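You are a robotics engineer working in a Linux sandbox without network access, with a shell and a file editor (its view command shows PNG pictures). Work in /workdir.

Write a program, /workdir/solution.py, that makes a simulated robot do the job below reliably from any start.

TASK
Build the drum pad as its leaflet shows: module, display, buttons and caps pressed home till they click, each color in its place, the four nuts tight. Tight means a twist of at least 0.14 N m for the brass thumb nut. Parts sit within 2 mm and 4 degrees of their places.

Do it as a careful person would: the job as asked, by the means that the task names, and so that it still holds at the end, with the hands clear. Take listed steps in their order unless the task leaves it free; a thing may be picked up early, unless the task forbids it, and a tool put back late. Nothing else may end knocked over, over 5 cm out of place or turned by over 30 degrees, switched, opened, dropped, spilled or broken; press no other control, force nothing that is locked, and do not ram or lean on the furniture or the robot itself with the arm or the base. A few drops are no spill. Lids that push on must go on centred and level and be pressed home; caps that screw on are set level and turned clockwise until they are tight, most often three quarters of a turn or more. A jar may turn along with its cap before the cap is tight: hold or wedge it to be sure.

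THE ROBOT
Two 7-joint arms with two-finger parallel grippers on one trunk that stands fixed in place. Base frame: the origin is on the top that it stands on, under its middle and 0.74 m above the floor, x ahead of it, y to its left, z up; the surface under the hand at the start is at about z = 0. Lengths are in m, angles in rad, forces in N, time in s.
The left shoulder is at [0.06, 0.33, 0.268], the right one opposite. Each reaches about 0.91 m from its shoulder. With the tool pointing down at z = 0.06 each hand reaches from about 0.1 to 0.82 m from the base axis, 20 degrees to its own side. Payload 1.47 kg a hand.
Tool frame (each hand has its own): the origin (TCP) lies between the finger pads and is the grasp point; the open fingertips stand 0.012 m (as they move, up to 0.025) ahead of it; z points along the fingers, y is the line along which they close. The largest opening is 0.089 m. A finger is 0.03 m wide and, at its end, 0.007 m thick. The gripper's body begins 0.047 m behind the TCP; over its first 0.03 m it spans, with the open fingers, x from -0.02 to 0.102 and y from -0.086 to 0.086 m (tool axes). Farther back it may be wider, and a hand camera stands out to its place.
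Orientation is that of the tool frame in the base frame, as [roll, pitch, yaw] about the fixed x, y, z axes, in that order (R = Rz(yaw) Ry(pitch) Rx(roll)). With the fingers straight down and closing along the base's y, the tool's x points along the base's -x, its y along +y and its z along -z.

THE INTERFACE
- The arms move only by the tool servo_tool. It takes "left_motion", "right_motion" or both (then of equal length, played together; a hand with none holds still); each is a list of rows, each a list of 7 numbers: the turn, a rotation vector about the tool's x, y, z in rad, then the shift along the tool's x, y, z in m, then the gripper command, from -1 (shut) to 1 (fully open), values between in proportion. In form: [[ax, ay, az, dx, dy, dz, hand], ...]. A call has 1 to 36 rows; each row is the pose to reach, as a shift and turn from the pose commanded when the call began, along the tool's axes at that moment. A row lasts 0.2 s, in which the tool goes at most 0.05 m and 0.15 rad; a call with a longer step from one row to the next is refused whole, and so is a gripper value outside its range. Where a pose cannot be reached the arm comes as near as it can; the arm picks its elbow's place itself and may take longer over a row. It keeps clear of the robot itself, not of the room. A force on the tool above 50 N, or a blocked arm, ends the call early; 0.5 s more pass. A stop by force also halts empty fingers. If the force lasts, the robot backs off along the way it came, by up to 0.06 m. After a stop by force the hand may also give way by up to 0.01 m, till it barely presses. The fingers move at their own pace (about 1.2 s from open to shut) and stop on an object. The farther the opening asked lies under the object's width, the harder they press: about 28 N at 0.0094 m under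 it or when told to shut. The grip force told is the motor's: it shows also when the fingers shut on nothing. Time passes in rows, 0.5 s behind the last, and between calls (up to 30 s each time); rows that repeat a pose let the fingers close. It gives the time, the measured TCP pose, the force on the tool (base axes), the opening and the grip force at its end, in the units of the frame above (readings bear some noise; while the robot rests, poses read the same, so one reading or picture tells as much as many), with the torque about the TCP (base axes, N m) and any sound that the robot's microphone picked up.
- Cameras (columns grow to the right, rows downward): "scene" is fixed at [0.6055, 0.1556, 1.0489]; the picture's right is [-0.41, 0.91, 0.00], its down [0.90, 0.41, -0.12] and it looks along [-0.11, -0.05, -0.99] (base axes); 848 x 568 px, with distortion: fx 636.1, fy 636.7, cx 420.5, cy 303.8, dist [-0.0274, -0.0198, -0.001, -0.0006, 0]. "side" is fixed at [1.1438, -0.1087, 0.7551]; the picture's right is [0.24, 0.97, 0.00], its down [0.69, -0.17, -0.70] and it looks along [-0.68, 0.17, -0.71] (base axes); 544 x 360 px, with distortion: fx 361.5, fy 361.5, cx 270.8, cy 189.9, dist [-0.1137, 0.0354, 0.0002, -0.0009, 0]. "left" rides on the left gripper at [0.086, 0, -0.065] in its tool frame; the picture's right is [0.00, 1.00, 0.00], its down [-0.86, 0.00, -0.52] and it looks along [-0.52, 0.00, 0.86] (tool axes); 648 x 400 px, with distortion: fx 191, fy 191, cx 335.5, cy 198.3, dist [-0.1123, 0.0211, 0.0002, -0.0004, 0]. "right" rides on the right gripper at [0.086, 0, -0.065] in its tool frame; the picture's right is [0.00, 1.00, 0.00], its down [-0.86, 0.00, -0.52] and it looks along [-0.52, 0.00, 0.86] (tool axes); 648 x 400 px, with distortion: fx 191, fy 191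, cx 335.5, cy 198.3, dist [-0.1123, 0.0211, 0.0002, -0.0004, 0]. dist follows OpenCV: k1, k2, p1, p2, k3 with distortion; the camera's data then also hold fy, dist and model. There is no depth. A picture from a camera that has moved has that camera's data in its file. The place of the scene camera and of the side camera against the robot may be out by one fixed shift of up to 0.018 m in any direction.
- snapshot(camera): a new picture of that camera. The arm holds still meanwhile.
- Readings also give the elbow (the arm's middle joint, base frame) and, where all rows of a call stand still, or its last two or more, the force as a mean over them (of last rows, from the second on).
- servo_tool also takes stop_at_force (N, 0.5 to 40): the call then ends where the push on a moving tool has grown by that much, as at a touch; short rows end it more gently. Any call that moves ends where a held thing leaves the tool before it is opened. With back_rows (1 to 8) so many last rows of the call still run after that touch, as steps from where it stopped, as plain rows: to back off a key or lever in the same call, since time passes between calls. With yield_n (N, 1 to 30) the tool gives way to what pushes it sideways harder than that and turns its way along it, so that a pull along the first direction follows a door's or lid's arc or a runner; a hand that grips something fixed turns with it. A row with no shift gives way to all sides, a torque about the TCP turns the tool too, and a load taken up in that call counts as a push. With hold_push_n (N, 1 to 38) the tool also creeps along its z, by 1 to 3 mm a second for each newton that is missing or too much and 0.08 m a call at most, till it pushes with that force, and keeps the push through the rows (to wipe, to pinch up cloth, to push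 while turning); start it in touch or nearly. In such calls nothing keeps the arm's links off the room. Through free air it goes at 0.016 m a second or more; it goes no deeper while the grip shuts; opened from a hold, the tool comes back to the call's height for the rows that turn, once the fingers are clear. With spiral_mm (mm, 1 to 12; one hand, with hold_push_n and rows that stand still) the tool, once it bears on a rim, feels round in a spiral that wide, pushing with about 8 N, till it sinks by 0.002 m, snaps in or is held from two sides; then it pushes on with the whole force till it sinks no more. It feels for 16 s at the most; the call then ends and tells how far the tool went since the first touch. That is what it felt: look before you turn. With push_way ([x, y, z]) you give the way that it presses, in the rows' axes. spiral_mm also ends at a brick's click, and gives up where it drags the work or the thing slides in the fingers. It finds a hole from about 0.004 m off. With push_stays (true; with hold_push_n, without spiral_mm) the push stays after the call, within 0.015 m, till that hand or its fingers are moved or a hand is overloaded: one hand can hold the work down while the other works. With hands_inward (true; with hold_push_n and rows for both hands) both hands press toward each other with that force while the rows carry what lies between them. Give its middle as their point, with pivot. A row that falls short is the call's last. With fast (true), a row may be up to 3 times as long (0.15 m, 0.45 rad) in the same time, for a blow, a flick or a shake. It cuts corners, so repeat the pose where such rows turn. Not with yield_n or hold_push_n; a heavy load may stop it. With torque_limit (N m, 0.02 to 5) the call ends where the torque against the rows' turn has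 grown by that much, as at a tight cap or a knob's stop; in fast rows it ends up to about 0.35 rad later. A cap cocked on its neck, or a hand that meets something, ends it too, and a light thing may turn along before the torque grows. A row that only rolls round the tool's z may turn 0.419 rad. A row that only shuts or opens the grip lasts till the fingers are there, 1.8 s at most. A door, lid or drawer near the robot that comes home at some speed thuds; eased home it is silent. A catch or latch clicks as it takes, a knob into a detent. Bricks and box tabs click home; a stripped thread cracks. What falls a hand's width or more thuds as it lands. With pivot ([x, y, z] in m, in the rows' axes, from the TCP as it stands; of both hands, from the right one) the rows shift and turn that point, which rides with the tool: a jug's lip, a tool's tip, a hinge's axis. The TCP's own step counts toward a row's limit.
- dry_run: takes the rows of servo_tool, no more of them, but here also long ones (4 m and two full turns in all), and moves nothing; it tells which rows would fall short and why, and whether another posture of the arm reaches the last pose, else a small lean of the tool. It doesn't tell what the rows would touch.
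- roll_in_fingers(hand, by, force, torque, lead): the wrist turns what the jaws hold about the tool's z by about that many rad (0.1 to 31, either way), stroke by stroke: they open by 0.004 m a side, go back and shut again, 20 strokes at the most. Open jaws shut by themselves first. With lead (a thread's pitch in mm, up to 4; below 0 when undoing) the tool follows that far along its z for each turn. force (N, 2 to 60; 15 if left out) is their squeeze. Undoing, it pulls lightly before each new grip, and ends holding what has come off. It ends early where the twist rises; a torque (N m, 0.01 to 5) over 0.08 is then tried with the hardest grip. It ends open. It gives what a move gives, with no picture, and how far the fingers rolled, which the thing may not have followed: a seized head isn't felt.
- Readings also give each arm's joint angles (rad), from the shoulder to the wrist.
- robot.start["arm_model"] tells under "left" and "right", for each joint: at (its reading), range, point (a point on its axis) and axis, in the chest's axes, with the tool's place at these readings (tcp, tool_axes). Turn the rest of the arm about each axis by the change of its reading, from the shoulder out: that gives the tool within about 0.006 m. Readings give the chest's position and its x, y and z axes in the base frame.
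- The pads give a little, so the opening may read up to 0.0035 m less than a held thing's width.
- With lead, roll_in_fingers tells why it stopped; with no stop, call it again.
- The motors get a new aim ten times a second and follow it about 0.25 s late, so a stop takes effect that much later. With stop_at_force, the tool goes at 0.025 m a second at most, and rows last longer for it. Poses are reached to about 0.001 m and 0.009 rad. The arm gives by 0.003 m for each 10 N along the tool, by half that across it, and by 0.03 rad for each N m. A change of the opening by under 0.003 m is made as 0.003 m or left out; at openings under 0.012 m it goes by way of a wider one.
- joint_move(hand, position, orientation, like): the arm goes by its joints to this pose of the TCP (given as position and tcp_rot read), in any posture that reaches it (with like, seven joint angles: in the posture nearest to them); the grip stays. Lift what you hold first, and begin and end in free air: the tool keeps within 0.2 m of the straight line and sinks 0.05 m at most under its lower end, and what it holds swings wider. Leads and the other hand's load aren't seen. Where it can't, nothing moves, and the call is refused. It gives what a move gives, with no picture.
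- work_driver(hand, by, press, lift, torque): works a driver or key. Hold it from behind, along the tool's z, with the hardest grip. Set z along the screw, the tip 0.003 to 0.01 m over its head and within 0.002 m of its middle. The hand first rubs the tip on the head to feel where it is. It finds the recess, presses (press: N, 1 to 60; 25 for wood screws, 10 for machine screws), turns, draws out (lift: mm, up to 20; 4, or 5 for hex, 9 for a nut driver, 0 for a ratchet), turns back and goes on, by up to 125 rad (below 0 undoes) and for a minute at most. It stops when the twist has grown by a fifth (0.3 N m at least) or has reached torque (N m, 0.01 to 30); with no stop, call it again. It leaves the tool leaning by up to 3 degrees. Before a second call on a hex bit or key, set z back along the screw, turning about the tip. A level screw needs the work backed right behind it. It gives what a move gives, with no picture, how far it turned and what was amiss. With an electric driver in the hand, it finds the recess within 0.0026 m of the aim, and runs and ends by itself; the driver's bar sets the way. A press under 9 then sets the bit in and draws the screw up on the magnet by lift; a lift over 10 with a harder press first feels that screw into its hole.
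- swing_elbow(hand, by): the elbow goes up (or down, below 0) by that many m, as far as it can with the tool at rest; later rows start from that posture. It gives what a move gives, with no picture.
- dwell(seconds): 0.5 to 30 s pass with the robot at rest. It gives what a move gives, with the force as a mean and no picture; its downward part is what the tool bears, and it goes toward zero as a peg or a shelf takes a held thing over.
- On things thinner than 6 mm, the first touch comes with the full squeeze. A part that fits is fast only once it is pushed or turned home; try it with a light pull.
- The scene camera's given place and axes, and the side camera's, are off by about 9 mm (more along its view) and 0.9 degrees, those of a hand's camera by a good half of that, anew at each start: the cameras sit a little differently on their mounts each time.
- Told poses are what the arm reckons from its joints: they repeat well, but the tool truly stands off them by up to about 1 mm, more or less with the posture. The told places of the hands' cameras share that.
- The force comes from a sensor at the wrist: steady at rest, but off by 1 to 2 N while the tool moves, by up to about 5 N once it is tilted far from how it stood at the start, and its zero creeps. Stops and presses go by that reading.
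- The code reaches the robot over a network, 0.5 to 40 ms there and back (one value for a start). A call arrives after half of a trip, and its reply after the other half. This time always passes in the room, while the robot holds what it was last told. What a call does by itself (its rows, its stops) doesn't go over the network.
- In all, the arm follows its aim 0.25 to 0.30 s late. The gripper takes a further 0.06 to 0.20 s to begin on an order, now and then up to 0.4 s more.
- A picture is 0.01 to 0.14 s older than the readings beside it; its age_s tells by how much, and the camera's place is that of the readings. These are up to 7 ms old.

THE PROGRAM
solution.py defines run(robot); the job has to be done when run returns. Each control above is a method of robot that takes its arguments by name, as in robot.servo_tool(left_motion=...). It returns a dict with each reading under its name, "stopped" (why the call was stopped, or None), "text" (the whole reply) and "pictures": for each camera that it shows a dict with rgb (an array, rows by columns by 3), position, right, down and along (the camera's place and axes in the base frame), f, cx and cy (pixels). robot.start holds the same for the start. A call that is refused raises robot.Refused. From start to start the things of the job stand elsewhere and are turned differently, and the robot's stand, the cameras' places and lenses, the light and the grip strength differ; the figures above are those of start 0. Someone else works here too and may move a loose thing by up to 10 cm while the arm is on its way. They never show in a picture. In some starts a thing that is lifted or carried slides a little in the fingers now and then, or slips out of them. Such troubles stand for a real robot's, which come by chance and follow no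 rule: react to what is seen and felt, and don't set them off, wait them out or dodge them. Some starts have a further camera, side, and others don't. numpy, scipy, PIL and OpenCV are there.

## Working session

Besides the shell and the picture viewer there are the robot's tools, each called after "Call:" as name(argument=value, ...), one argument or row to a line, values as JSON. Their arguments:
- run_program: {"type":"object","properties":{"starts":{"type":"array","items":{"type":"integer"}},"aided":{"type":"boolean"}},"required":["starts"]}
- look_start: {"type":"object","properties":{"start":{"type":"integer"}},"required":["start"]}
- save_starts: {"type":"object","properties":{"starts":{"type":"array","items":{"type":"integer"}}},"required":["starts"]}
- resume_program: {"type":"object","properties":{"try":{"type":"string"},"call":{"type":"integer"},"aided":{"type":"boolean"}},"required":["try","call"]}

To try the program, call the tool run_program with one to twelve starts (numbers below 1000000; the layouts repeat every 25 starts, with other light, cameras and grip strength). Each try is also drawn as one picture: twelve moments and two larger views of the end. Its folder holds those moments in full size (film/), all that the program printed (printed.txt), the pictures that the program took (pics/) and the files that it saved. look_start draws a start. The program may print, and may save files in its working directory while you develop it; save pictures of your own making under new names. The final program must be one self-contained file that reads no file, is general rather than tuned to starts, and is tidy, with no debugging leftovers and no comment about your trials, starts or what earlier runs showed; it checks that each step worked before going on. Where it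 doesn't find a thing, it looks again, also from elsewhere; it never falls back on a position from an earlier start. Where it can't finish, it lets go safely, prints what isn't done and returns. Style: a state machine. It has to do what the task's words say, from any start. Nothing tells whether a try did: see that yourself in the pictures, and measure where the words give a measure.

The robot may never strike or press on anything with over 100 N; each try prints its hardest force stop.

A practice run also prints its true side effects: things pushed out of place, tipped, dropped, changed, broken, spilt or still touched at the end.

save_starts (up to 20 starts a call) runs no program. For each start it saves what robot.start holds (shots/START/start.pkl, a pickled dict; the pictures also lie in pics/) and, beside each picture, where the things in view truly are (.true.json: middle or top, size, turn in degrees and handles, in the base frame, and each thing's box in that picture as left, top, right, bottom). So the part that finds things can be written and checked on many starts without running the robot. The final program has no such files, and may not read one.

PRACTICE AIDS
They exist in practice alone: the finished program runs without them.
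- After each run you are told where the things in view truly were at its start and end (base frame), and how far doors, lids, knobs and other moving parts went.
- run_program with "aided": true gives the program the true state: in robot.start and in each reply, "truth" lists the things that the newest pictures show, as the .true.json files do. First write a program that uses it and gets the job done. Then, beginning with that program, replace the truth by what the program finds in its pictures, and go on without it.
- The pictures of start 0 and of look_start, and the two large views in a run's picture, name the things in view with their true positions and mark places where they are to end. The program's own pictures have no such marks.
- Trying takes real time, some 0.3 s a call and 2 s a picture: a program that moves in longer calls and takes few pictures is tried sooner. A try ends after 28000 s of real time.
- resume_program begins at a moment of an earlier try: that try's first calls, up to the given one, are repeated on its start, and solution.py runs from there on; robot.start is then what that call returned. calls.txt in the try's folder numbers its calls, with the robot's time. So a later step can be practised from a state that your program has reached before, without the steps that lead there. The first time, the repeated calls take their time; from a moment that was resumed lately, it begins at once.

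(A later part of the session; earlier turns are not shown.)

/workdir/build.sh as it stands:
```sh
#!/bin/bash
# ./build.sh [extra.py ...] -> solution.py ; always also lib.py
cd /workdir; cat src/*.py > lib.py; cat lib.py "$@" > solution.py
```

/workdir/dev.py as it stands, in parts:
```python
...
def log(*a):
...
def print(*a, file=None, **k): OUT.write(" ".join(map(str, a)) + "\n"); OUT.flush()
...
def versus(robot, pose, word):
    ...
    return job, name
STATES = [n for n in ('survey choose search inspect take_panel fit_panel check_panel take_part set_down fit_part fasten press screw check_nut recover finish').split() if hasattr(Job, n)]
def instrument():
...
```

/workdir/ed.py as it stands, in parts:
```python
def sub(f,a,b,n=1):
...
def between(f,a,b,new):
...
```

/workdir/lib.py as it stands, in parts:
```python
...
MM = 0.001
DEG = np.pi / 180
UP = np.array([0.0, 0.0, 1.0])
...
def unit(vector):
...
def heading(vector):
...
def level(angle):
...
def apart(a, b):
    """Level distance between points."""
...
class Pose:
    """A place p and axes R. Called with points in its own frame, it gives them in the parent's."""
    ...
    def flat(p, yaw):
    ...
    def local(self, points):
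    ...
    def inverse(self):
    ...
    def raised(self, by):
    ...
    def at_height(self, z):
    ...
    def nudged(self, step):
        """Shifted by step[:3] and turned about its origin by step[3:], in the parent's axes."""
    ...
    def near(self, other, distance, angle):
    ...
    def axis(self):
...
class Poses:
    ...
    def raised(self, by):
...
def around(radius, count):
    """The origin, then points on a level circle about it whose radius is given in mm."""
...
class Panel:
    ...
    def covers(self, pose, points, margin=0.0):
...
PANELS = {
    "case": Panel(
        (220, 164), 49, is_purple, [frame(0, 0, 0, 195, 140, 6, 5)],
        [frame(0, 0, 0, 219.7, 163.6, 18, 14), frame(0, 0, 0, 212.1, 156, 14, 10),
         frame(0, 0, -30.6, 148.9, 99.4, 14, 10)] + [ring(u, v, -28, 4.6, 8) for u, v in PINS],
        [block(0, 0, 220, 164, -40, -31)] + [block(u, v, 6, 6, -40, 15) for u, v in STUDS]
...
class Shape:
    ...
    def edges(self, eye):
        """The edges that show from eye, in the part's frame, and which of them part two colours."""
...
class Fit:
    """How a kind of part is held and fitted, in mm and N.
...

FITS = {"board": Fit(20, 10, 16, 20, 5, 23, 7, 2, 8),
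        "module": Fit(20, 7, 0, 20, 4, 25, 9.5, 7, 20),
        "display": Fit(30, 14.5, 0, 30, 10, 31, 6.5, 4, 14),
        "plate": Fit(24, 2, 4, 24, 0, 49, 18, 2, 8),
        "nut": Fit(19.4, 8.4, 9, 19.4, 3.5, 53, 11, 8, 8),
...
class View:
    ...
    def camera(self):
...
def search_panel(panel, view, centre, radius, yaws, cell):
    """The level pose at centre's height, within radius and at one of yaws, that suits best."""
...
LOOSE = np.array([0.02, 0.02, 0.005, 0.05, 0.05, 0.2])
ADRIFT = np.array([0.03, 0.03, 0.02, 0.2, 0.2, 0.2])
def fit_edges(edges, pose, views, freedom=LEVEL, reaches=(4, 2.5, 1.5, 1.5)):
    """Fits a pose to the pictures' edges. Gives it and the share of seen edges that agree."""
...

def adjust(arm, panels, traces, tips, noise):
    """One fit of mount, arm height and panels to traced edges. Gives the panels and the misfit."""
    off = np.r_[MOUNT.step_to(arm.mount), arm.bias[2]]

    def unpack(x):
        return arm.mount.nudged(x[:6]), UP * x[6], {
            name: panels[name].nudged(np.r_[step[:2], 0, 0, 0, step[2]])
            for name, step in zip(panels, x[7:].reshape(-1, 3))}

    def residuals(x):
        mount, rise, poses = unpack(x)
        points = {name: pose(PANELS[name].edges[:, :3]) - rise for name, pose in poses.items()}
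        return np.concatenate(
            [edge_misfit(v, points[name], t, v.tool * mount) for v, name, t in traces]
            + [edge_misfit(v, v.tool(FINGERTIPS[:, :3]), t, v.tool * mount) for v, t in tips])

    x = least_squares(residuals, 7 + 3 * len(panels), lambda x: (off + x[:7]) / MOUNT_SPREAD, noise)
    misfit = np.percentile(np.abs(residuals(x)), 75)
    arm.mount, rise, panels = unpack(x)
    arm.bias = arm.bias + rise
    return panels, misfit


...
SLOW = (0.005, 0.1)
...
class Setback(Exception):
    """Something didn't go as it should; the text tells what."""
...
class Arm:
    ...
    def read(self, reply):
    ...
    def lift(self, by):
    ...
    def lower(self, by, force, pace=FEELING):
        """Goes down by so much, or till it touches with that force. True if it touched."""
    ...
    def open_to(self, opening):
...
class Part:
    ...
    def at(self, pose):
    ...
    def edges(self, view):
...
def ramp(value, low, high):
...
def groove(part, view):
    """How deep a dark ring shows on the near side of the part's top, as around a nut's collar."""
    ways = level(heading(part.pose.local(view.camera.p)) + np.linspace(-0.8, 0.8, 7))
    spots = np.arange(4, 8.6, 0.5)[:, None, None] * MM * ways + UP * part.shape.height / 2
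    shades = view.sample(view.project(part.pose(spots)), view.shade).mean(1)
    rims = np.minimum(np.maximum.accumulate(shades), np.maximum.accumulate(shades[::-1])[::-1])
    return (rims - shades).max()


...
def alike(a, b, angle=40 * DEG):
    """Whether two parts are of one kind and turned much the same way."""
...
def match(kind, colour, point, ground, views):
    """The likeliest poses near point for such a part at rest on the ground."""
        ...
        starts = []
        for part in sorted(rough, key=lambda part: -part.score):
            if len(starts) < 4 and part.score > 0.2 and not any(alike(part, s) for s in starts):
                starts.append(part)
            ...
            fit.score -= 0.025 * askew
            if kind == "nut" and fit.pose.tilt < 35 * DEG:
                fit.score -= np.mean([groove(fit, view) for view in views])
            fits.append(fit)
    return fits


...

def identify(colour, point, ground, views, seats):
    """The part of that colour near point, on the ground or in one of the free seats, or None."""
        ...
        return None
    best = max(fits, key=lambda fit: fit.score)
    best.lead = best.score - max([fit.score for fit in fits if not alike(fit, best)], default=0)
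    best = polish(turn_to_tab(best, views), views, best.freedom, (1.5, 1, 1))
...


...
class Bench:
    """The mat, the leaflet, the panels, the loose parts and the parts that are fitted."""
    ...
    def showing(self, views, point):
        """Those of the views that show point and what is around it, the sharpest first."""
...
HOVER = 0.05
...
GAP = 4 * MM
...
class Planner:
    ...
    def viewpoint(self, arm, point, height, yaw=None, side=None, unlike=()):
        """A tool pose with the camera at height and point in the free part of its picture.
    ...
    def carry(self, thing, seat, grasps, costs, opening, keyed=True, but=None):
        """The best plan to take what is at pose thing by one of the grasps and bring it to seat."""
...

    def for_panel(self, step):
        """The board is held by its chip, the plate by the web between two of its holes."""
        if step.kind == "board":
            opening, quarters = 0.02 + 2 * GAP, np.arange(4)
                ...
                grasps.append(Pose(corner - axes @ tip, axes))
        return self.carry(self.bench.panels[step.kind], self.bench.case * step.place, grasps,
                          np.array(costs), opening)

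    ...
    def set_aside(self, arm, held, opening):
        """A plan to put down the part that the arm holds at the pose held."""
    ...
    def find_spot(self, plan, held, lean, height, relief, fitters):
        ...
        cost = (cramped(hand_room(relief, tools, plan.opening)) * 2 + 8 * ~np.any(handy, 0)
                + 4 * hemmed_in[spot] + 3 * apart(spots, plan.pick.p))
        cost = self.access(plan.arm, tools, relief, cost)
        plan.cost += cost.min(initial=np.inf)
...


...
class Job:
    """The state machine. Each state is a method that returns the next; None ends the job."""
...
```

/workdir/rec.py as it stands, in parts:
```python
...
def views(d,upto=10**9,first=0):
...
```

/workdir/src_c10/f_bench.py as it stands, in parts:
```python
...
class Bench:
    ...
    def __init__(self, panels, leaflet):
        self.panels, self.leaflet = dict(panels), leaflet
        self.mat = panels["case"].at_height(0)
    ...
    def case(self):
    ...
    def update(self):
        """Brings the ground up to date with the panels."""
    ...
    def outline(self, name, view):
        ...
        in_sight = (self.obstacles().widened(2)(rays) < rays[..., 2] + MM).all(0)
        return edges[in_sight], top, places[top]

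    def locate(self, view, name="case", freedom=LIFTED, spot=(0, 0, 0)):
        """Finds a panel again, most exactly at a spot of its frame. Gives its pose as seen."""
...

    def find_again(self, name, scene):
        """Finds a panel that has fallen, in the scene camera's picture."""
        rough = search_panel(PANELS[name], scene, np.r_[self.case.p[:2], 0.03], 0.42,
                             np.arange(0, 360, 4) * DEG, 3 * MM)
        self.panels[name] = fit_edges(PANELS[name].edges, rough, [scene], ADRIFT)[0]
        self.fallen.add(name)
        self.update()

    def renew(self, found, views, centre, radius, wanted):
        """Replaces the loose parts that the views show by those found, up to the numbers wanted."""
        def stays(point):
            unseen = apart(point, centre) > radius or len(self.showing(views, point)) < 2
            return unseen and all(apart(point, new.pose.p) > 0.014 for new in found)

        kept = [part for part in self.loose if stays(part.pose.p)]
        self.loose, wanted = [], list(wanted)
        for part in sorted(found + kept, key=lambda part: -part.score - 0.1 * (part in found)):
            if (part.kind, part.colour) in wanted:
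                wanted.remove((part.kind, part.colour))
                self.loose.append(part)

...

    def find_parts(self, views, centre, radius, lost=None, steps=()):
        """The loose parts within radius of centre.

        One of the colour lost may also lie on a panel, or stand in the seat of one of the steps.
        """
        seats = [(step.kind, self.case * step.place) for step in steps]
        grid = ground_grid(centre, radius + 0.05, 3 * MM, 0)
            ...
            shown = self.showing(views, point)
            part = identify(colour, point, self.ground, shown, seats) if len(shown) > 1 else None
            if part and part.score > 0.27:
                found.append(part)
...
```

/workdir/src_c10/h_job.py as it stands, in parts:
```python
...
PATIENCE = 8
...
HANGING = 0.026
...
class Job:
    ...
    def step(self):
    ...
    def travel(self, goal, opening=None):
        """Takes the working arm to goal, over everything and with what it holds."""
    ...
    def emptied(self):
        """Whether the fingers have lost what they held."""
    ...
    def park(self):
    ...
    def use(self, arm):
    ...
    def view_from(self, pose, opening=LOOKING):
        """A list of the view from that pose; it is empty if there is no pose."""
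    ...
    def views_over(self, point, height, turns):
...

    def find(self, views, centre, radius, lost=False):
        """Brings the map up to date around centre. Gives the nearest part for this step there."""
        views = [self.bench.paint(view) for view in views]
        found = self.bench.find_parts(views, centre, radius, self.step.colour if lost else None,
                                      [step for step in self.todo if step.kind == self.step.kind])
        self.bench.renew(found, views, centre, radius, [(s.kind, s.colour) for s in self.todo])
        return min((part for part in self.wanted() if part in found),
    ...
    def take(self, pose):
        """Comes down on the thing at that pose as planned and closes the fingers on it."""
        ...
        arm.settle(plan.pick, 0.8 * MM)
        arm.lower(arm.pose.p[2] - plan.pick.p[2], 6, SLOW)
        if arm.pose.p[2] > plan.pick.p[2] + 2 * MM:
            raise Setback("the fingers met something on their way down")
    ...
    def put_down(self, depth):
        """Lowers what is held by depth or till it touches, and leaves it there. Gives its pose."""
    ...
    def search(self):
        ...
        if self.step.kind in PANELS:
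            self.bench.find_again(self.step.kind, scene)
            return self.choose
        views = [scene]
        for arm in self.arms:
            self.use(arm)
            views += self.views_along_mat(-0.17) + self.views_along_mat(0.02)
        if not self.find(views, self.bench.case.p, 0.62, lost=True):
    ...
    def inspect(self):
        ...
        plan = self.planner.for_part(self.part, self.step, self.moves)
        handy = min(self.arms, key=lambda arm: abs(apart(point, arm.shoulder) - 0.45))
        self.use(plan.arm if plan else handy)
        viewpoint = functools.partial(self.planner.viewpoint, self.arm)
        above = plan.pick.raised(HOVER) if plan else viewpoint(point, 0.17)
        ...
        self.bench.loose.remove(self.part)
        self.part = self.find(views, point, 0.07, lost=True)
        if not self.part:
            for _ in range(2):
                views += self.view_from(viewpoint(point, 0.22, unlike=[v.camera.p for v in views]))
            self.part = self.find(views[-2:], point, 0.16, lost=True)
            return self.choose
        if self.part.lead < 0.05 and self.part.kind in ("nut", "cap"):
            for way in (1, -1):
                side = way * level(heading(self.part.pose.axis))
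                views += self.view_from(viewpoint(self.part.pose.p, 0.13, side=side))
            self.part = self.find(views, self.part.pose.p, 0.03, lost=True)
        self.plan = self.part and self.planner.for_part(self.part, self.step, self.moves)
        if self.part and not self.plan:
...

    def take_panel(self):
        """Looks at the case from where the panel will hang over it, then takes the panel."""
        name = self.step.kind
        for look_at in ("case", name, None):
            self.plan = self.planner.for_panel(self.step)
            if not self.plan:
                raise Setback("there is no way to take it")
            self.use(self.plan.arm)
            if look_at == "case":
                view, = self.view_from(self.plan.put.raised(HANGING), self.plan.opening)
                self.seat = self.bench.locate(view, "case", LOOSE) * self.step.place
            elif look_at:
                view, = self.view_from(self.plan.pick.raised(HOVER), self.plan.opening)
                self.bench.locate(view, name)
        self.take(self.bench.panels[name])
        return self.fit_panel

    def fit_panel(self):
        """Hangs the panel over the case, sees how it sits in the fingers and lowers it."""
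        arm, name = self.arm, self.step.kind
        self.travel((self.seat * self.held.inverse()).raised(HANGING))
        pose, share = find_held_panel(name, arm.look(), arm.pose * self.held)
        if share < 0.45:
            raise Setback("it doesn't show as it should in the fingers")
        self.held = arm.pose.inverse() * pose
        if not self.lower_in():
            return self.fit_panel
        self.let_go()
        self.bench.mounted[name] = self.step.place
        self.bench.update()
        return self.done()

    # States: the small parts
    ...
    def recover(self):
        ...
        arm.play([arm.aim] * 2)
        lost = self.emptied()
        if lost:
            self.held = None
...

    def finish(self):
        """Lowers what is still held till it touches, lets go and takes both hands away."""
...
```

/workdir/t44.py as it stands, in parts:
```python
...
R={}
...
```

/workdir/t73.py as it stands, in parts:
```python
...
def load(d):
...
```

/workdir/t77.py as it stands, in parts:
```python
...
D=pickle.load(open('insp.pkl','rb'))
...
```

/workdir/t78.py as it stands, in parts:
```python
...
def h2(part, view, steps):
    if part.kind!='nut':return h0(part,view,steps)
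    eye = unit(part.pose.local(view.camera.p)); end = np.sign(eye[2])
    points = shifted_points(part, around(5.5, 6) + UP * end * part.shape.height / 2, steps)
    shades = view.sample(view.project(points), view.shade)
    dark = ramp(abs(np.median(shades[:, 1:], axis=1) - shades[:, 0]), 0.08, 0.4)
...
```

```bash
cd /workdir; cat ed.py; cat > p1.py <<'EOF'
from ed import *
sub('b','"board": Fit(20, 10, 16, 20, 5, 23, 7, 2, 8)','"board": Fit(20, 10, 16, 20, 5, 23, 7, 3, 8)')
sub('b','"plate": Fit(24, 2, 4, 24, 0, 49, 18, 2, 8)','"plate": Fit(24, 2, 4, 24, 0, 49, 18, 5.5, 8)')
sub('c','''def adjust(arm,''','''def find_fallen_panel(name, views, near):
    """The pose of a panel that may lie askew, and the share of its edges that agree."""
    panel, fits = PANELS[name], []
    yaws = near.yaw + np.add.outer([0, 180], np.arange(-12, 13, 2)) * DEG
    starts = [search_panel(panel, views[0], near.at_height(z).p, 0.04, way, 2.5 * MM)
              for z in (0.02, 0.04, 0.06) for way in yaws]
    for tilt in np.vstack([around(170, 6), around(400, 8)[1:]]):
        fits += [fit_edges(panel.edges, start.nudged(np.r_[0, 0, 0, tilt]), views, ADRIFT,
                           (12, 8, 5, 3, 2, 1.2)) for start in starts]
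        if max(share for _, share in fits) > 0.8:
            break
    return max(fits, key=lambda fit: fit[1])


def adjust(arm,''')
sub('f','self.panels, self.leaflet = dict(panels), leaflet','self.panels, self.rests, self.leaflet = dict(panels), dict(panels), leaflet')
sub('f','return edges[in_sight], top, places[top]','return edges[in_sight | (name in self.fallen)], top, places[top]')
between('f','    def find_again(','    def renew(','''    def find_again(self, name, scene):
        """Finds roughly where a panel has fallen, in the scene camera's picture."""
        self.panels[name] = search_panel(PANELS[name], scene, np.r_[self.case.p[:2], 0.04], 0.42,
                                         np.arange(0, 360, 4) * DEG, 3 * MM)
        self.fallen.add(name)
        self.update()

    def measure_fallen(self, name, views):
        pose, share = find_fallen_panel(name, views, self.panels[name]) if views else (None, 0)
        if share < 0.45:
            raise Setback("it is nowhere to be seen")
        self.panels[name] = pose
        self.update()

    def in_the_way(self, name):
        """Whether a loose panel lies on the case or against it."""
        points = self.panels[name](PANELS[name].edges[:, :3])
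        return name in self.fallen and PANELS["case"].covers(self.case, points, 0.01).any()

''')
sub('f','def find_parts(self, views, centre, radius, lost=None, steps=()):','def find_parts(self, views, centre, radius, lost=None, steps=(), laid=None):')
sub('f','''or stand in the seat of one of the steps.
''','''or stand in the seat of one of the steps.
        laid is a part as the hand has laid it down there.
''')
sub('f','''part = identify(colour, point, self.ground, shown, seats) if len(shown) > 1 else None
''','''part = len(shown) > 1 and identify(colour, point, self.ground, shown, seats, laid)
''')
sub('e','def identify(colour, point, ground, views, seats):','def identify(colour, point, ground, views, seats, laid):')
sub('e','''    best = max(fits, key=lambda fit: fit.score)
''','''    for fit in fits:
        if laid and alike(fit, laid) and apart(fit.pose.p, laid.pose.p) < 0.025:
            fit.score += 0.1
    best = max(fits, key=lambda fit: fit.score)
''')
sub('e','''            if kind == "nut" and fit.pose.tilt < 35 * DEG:
''','''            if kind == "nut":
''')
sub('e','''    ways = level(heading(part.pose.local(view.camera.p)) + np.linspace(-0.8, 0.8, 7))
''','''    eye = unit(part.pose.local(view.camera.p))
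    ways = level(heading(eye) + np.linspace(-0.8, 0.8, 7))
''')
sub('e','return (rims - shades).max()','return (rims - shades).max() * (eye[2] > 0.3)')
sub('g','''    def for_panel(self, step):
        """The board is held by its chip, the plate by the web between two of its holes."""
        if step.kind == "board":''','''    def for_panel(self, name, goal):
        """The board is held by its chip, the plate by the web between two of its holes."""
        if name == "board":''')
sub('g','''        return self.carry(self.bench.panels[step.kind], self.bench.case * step.place, grasps,
                          np.array(costs), opening)''','''        return self.carry(self.bench.panels[name], goal, grasps, np.array(costs), opening)''')
sub('g','''                + 4 * hemmed_in[spot] + 3 * apart(spots, plan.pick.p))''','''                + 4 * hemmed_in[spot] + 3 * apart(spots, plan.pick.p)
                + ramp(self.bench.mat.local(spots)[:, 1], -0.05, -0.15))''')
sub('h','''    def find(self, views, centre, radius, lost=False):''','''    def handy(self, point):
        return min(self.arms, key=lambda arm: abs(apart(point, arm.shoulder) - 0.45))

    def find(self, views, centre, radius, lost=False, laid=None):''')
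sub('h','''        found = self.bench.find_parts(views, centre, radius, self.step.colour if lost else None,
                                      [step for step in self.todo if step.kind == self.step.kind])
''','''        steps = [step for step in self.todo if step.kind == self.step.kind]
        found = self.bench.find_parts(views, centre, radius, self.step.colour if lost else None,
                                      steps, laid)
''')
sub('h','''        arm.lower(arm.pose.p[2] - plan.pick.p[2], 6, SLOW)
''','''        for _ in range(2):
            if not arm.lower(arm.pose.p[2] - plan.pick.p[2], 6, SLOW):
                break
''')
sub('h','''            self.bench.find_again(self.step.kind, scene)
            return self.choose
''','''            self.bench.find_again(self.step.kind, scene)
            point = self.bench.panels[self.step.kind].p
            self.use(self.handy(point))
            self.bench.measure_fallen(self.step.kind, self.views_over(point, 0.26, [60, -60]))
            return self.choose
''')
sub('h','''        handy = min(self.arms, key=lambda arm: abs(apart(point, arm.shoulder) - 0.45))
        self.use(plan.arm if plan else handy)
''','''        laid = self.part if self.moves and abs(self.part.pose.axis[2]) < 0.7 else None
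        self.use(plan.arm if plan else self.handy(point))
''')
sub('h','self.part = self.find(views, point, 0.07, lost=True)','self.part = self.find(views, point, 0.07, lost=True, laid=laid)')
sub('h','''        if self.part.lead < 0.05 and self.part.kind in ("nut", "cap"):
            for way in (1, -1):
                side = way * level(heading(self.part.pose.axis))
                views += self.view_from(viewpoint(self.part.pose.p, 0.13, side=side))
            self.part = self.find(views, self.part.pose.p, 0.03, lost=True)
''','''        if self.part.lead < 0.09 and self.part.kind in ("nut", "cap"):
            for side in level(heading(self.part.pose.axis) + np.arange(3) * np.pi / 2):
                views += self.view_from(viewpoint(self.part.pose.p, 0.13, side=side))
            self.part = self.find(views, self.part.pose.p, 0.03, lost=True, laid=laid)
''')
between('h','    def take_panel(','    def fit_panel(','''    def take_panel(self):
        """Looks at the case from where the panel will hang over it, then takes the panel.

        One that has fallen onto the case goes back to its stand first.
        """
        name, bench = self.step.kind, self.bench
        back = bench.in_the_way(name)
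        for look_at in ("case", name, None)[int(back):]:
            goal = bench.rests[name] if back else bench.case * self.step.place
            self.plan = self.planner.for_panel(name, goal)
            if not self.plan:
                raise Setback("there is no way to take it")
            self.use(self.plan.arm)
            if look_at == "case":
                view, = self.view_from(self.plan.put.raised(HANGING), self.plan.opening)
                self.seat = bench.locate(view, "case", LOOSE) * self.step.place
            elif look_at:
                view, = self.view_from(self.plan.pick.raised(HOVER), self.plan.opening)
                bench.locate(view, name)
        self.take(bench.panels[name])
        return self.put_back if back else self.fit_panel

    def put_back(self):
        """Lays the panel that is held on its stand."""
        name, bench = self.step.kind, self.bench
        self.travel((bench.rests[name] * self.held.inverse()).raised(HOVER))
        self.put_down(HOVER + 3 * MM)
        bench.panels[name] = bench.rests[name]
        bench.update()
        return self.choose

''')
between('h','        lost = self.emptied()\n','    def finish(','''        lost, panel = self.emptied(), self.todo and self.step.kind in PANELS
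        if lost:
            self.held = None
        arm.lift(max((0.16 if panel else 0.12) - arm.aim.p[2], 0.01))
        if self.setbacks > PATIENCE + 2 or self.setbacks > PATIENCE and not self.held:
            return self.finish
        if self.held and panel:
            return self.put_back
        if self.held:
            self.plan = self.planner.set_aside(arm, self.part.at(self.held), self.width + 2 * GAP)
            if not self.plan:
                raise Setback("there is no room to put it down")
            return self.set_down
        self.park()
        if not self.scene_camera:
            return self.survey
        return self.search if lost or panel and self.setbacks > 1 else self.choose

''')
EOF
PYTHONPATH=. python3 p1.py && ./build.sh && python3 -c "import lib" && diff -r src_c10 src | grep -c '^[<>]'; grep -n "def take_panel" -B2 -A3 src/h_job.py; grep -n "def renew" -B3 -A2 src/f_bench.py
```

```text
def sub(f,a,b,n=1):
    f=f if '/' in f or f.endswith('.py') else __import__('glob').glob('src/'+f+'_*')[0]
    s=open(f).read();assert s.count(a)>=1,(f,a);open(f,'w').write(s.replace(a,b) if n==0 else s.replace(a,b,n))
def between(f,a,b,new):
    f=f if '/' in f or f.endswith('.py') else __import__('glob').glob('src/'+f+'_*')[0]
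    s=open(f).read();i=s.index(a);j=s.index(b,i+1);open(f,'w').write(s[:i]+new+s[j:])
141
277-    # States: the board and the plate
278-
279:    def take_panel(self):
280-        """Looks at the case from where the panel will hang over it, then takes the panel.
281-
282-        One that has fallen onto the case goes back to its stand first.
169-        points = self.panels[name](PANELS[name].edges[:, :3])
170-        return name in self.fallen and PANELS["case"].covers(self.case, points, 0.01).any()
171-
172:    def renew(self, found, views, centre, radius, wanted):
173-        """Replaces the loose parts that the views show by those found, up to the numbers wanted."""
174-        def stays(point):
```

```bash
cd /workdir; cat > t80.py <<'EOF'
exec(open('t77.py').read().split("\nif __name__")[0])
import collections
M=collections.defaultdict(list)
for o in D[int(sys.argv[1])::2]:
    if o['kind']!='nut':continue
    job,V,t=case(o)
    if not t:continue
    p=np.array(t['centre']);V=job.bench.showing(V,p)
    if len(V)<2:continue
    fits=sorted(match('nut','brass',p,job.bench.ground,V),key=lambda f:-f.score)
    if not fits:continue
    k='up' if t['tilt']<30 else 'down' if t['tilt']>150 else 'lying'
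    right=UP if k=='up' else -UP if k=='down' else level(-150*DEG) if '127' in o['d'] else fits[0].pose.axis
    good=[f for f in fits if f.pose.axis@right>0.77];bad=[f for f in fits if f not in good]
    M[k].append((round(max([f.score for f in good],default=0)-max([f.score for f in bad],default=0),2),len(V),o['d'][-3:].strip('t')))
for k,v in M.items():print(k,len(v),'median',np.median([x[0] for x in v]),sorted(v)[:9])
EOF
(OMP_NUM_THREADS=1 python3 t80.py 0 > o1.txt & OMP_NUM_THREADS=1 python3 t80.py 1 > o2.txt; wait); cat o1.txt o2.txt
cat > e3.py <<'EOF'
def PREP(job):
    rng=np.random.default_rng(int(abs(job.robot.start['left_position'][0]*1e4+job.robot.start['pictures']['scene']['f']*100)))
    job.todo=[job.todo[0],job.todo[3]];left={'board':2,'plate':3};f=Job.fit_panel
    def fit_panel(job):
        k=job.step.kind;arm=job.arm
        if not left[k]:return f(job)
        left[k]-=1;job.setbacks=job.states=0
        c=job.bench.case;s=rng.choice([rng.uniform(0,.12),rng.uniform(.1,.8)],p=[.35,.65])
        p=c.p+s*(job.bench.rests[k].p-c.p)+c.R[:,1]*rng.uniform(-.04,.03)
        goal=Pose.flat(p,c.yaw+rng.uniform(-18,18)*DEG).at_height(.088)
        job.travel(goal*job.held.inverse());arm.open_to(job.width+2*GAP);arm.lift(.04);arm.open_to(0)
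        log('DROP',k,'share %.2f'%s);raise Setback('dropped on purpose')
    Job.fit_panel=fit_panel
    g=Bench.measure_fallen
    def measure_fallen(b,name,views):
        t=time.process_time()
        try:g(b,name,views)
        finally:log('  FALLEN',name,versus(job.robot,b.panels[name],name) or 'FAR','way',b.in_the_way(name),'cpu %.0f'%(time.process_time()-t))
    Bench.measure_fallen=measure_fallen
STOP=lambda job,name: job.robot.clock>900
EOF
sed -i "s/take_panel fit_panel check_panel/take_panel put_back fit_panel check_panel/" dev.py; ./build.sh dev.py e3.py; python3 -c "
import pickle;s=pickle.load(open('shots/50/start.pkl','rb'));print(s['pictures']['scene']['f'],s['left_position'])"
```

```text
up 66 median 0.27 [(np.float32(0.05), 2, '113'), (np.float32(0.15), 2, '111'), (np.float32(0.15), 2, '60'), (np.float32(0.17), 2, '84'), (np.float32(0.18), 2, '113'), (np.float32(0.19), 2, '117'), (np.float32(0.19), 2, '64'), (np.float32(0.2), 2, '102'), (np.float32(0.21), 2, '111')]
lying 19 median 0.14 [(np.float32(-0.01), 2, '127'), (np.float32(0.01), 2, '127'), (np.float32(0.01), 2, '127'), (np.float32(0.07), 2, '68'), (np.float32(0.07), 2, '71'), (np.float32(0.07), 2, '74'), (np.float32(0.08), 4, '127'), (np.float32(0.1), 2, '112'), (np.float32(0.11), 2, '114')]
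down 16 median 0.085 [(np.float32(-0.02), 4, '118'), (np.float32(0.02), 4, '127'), (np.float32(0.05), 4, '127'), (np.float32(0.06), 2, '127'), (np.float32(0.06), 4, '127'), (np.float32(0.07), 4, '64'), (np.float32(0.08), 2, '102'), (np.float32(0.08), 2, '67'), (np.float32(0.09), 2, '118')]
up 66 median 0.27 [(np.float32(0.16), 2, '111'), (np.float32(0.16), 2, '61'), (np.float32(0.17), 2, '80'), (np.float32(0.18), 2, '114'), (np.float32(0.18), 2, '71'), (np.float32(0.18), 2, '84'), (np.float32(0.19), 2, '72'), (np.float32(0.19), 2, '72'), (np.float32(0.19), 2, '84')]
lying 17 median 0.13 [(np.float32(-0.05), 2, '127'), (np.float32(-0.05), 2, '127'), (np.float32(-0.01), 2, '127'), (np.float32(0.05), 4, '127'), (np.float32(0.05), 4, '127'), (np.float32(0.1), 2, '64'), (np.float32(0.12), 2, '114'), (np.float32(0.13), 2, '62'), (np.float32(0.13), 4, '72')]
down 16 median 0.095 [(np.float32(0.01), 4, '117'), (np.float32(0.03), 4, '127'), (np.float32(0.04), 4, '92'), (np.float32(0.06), 4, '127'), (np.float32(0.07), 2, '118'), (np.float32(0.07), 4, '127'), (np.float32(0.08), 2, '114'), (np.float32(0.08), 2, '118'), (np.float32(0.11), 2, '127')]Traceback (most recent call last):
  File "<string>", line 2, in <module>
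    import pickle;s=pickle.load(open('shots/50/start.pkl','rb'));print(s['pictures']['scene']['f'],s['left_position'])
                                ~~~~^^^^^^^^^^^^^^^^^^^^^^^^^^^
FileNotFoundError: [Errno 2] No such file or directory: 'shots/50/start.pkl'
```

```bash
cd /workdir; cat > t81.py <<'EOF'
exec(open('t77.py').read().split("\nif __name__")[0])
M=[]
for o in D[int(sys.argv[1])::4]:
    if o['kind']!='nut':continue
    job,V,t=case(o)
    if not t or t['tilt']>30:continue
    p=np.array(t['centre']);V=job.bench.showing(V,p)
    if len(V)<2:continue
    s=[max([f.score for f in match(k,c,p,job.bench.ground,V)],default=0) for k,c in(('nut','brass'),('cap','yellow'))]
    M.append(s[0]-s[1])
print(np.sort(M).round(2)[:10])
EOF
(OMP_NUM_THREADS=1 python3 t81.py 0 & OMP_NUM_THREADS=1 python3 t81.py 1; wait)
PYTHONPATH=. python3 - <<'EOF'
from ed import *
sub('e','''                fit.score -= np.mean([groove(fit, view) for view in views])
''','''                fit.score -= np.mean([groove(fit, view) for view in views])
                fit.score -= 0.05 * (fit.pose.tilt < 35 * DEG)
''')
EOF
./build.sh dev.py e3.py
```

```text
[0.46 0.47 0.47 0.47 0.48 0.48 0.49 0.49 0.49 0.49]
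[0.28 0.44 0.46 0.46 0.46 0.48 0.49 0.49 0.49 0.5 ]
```

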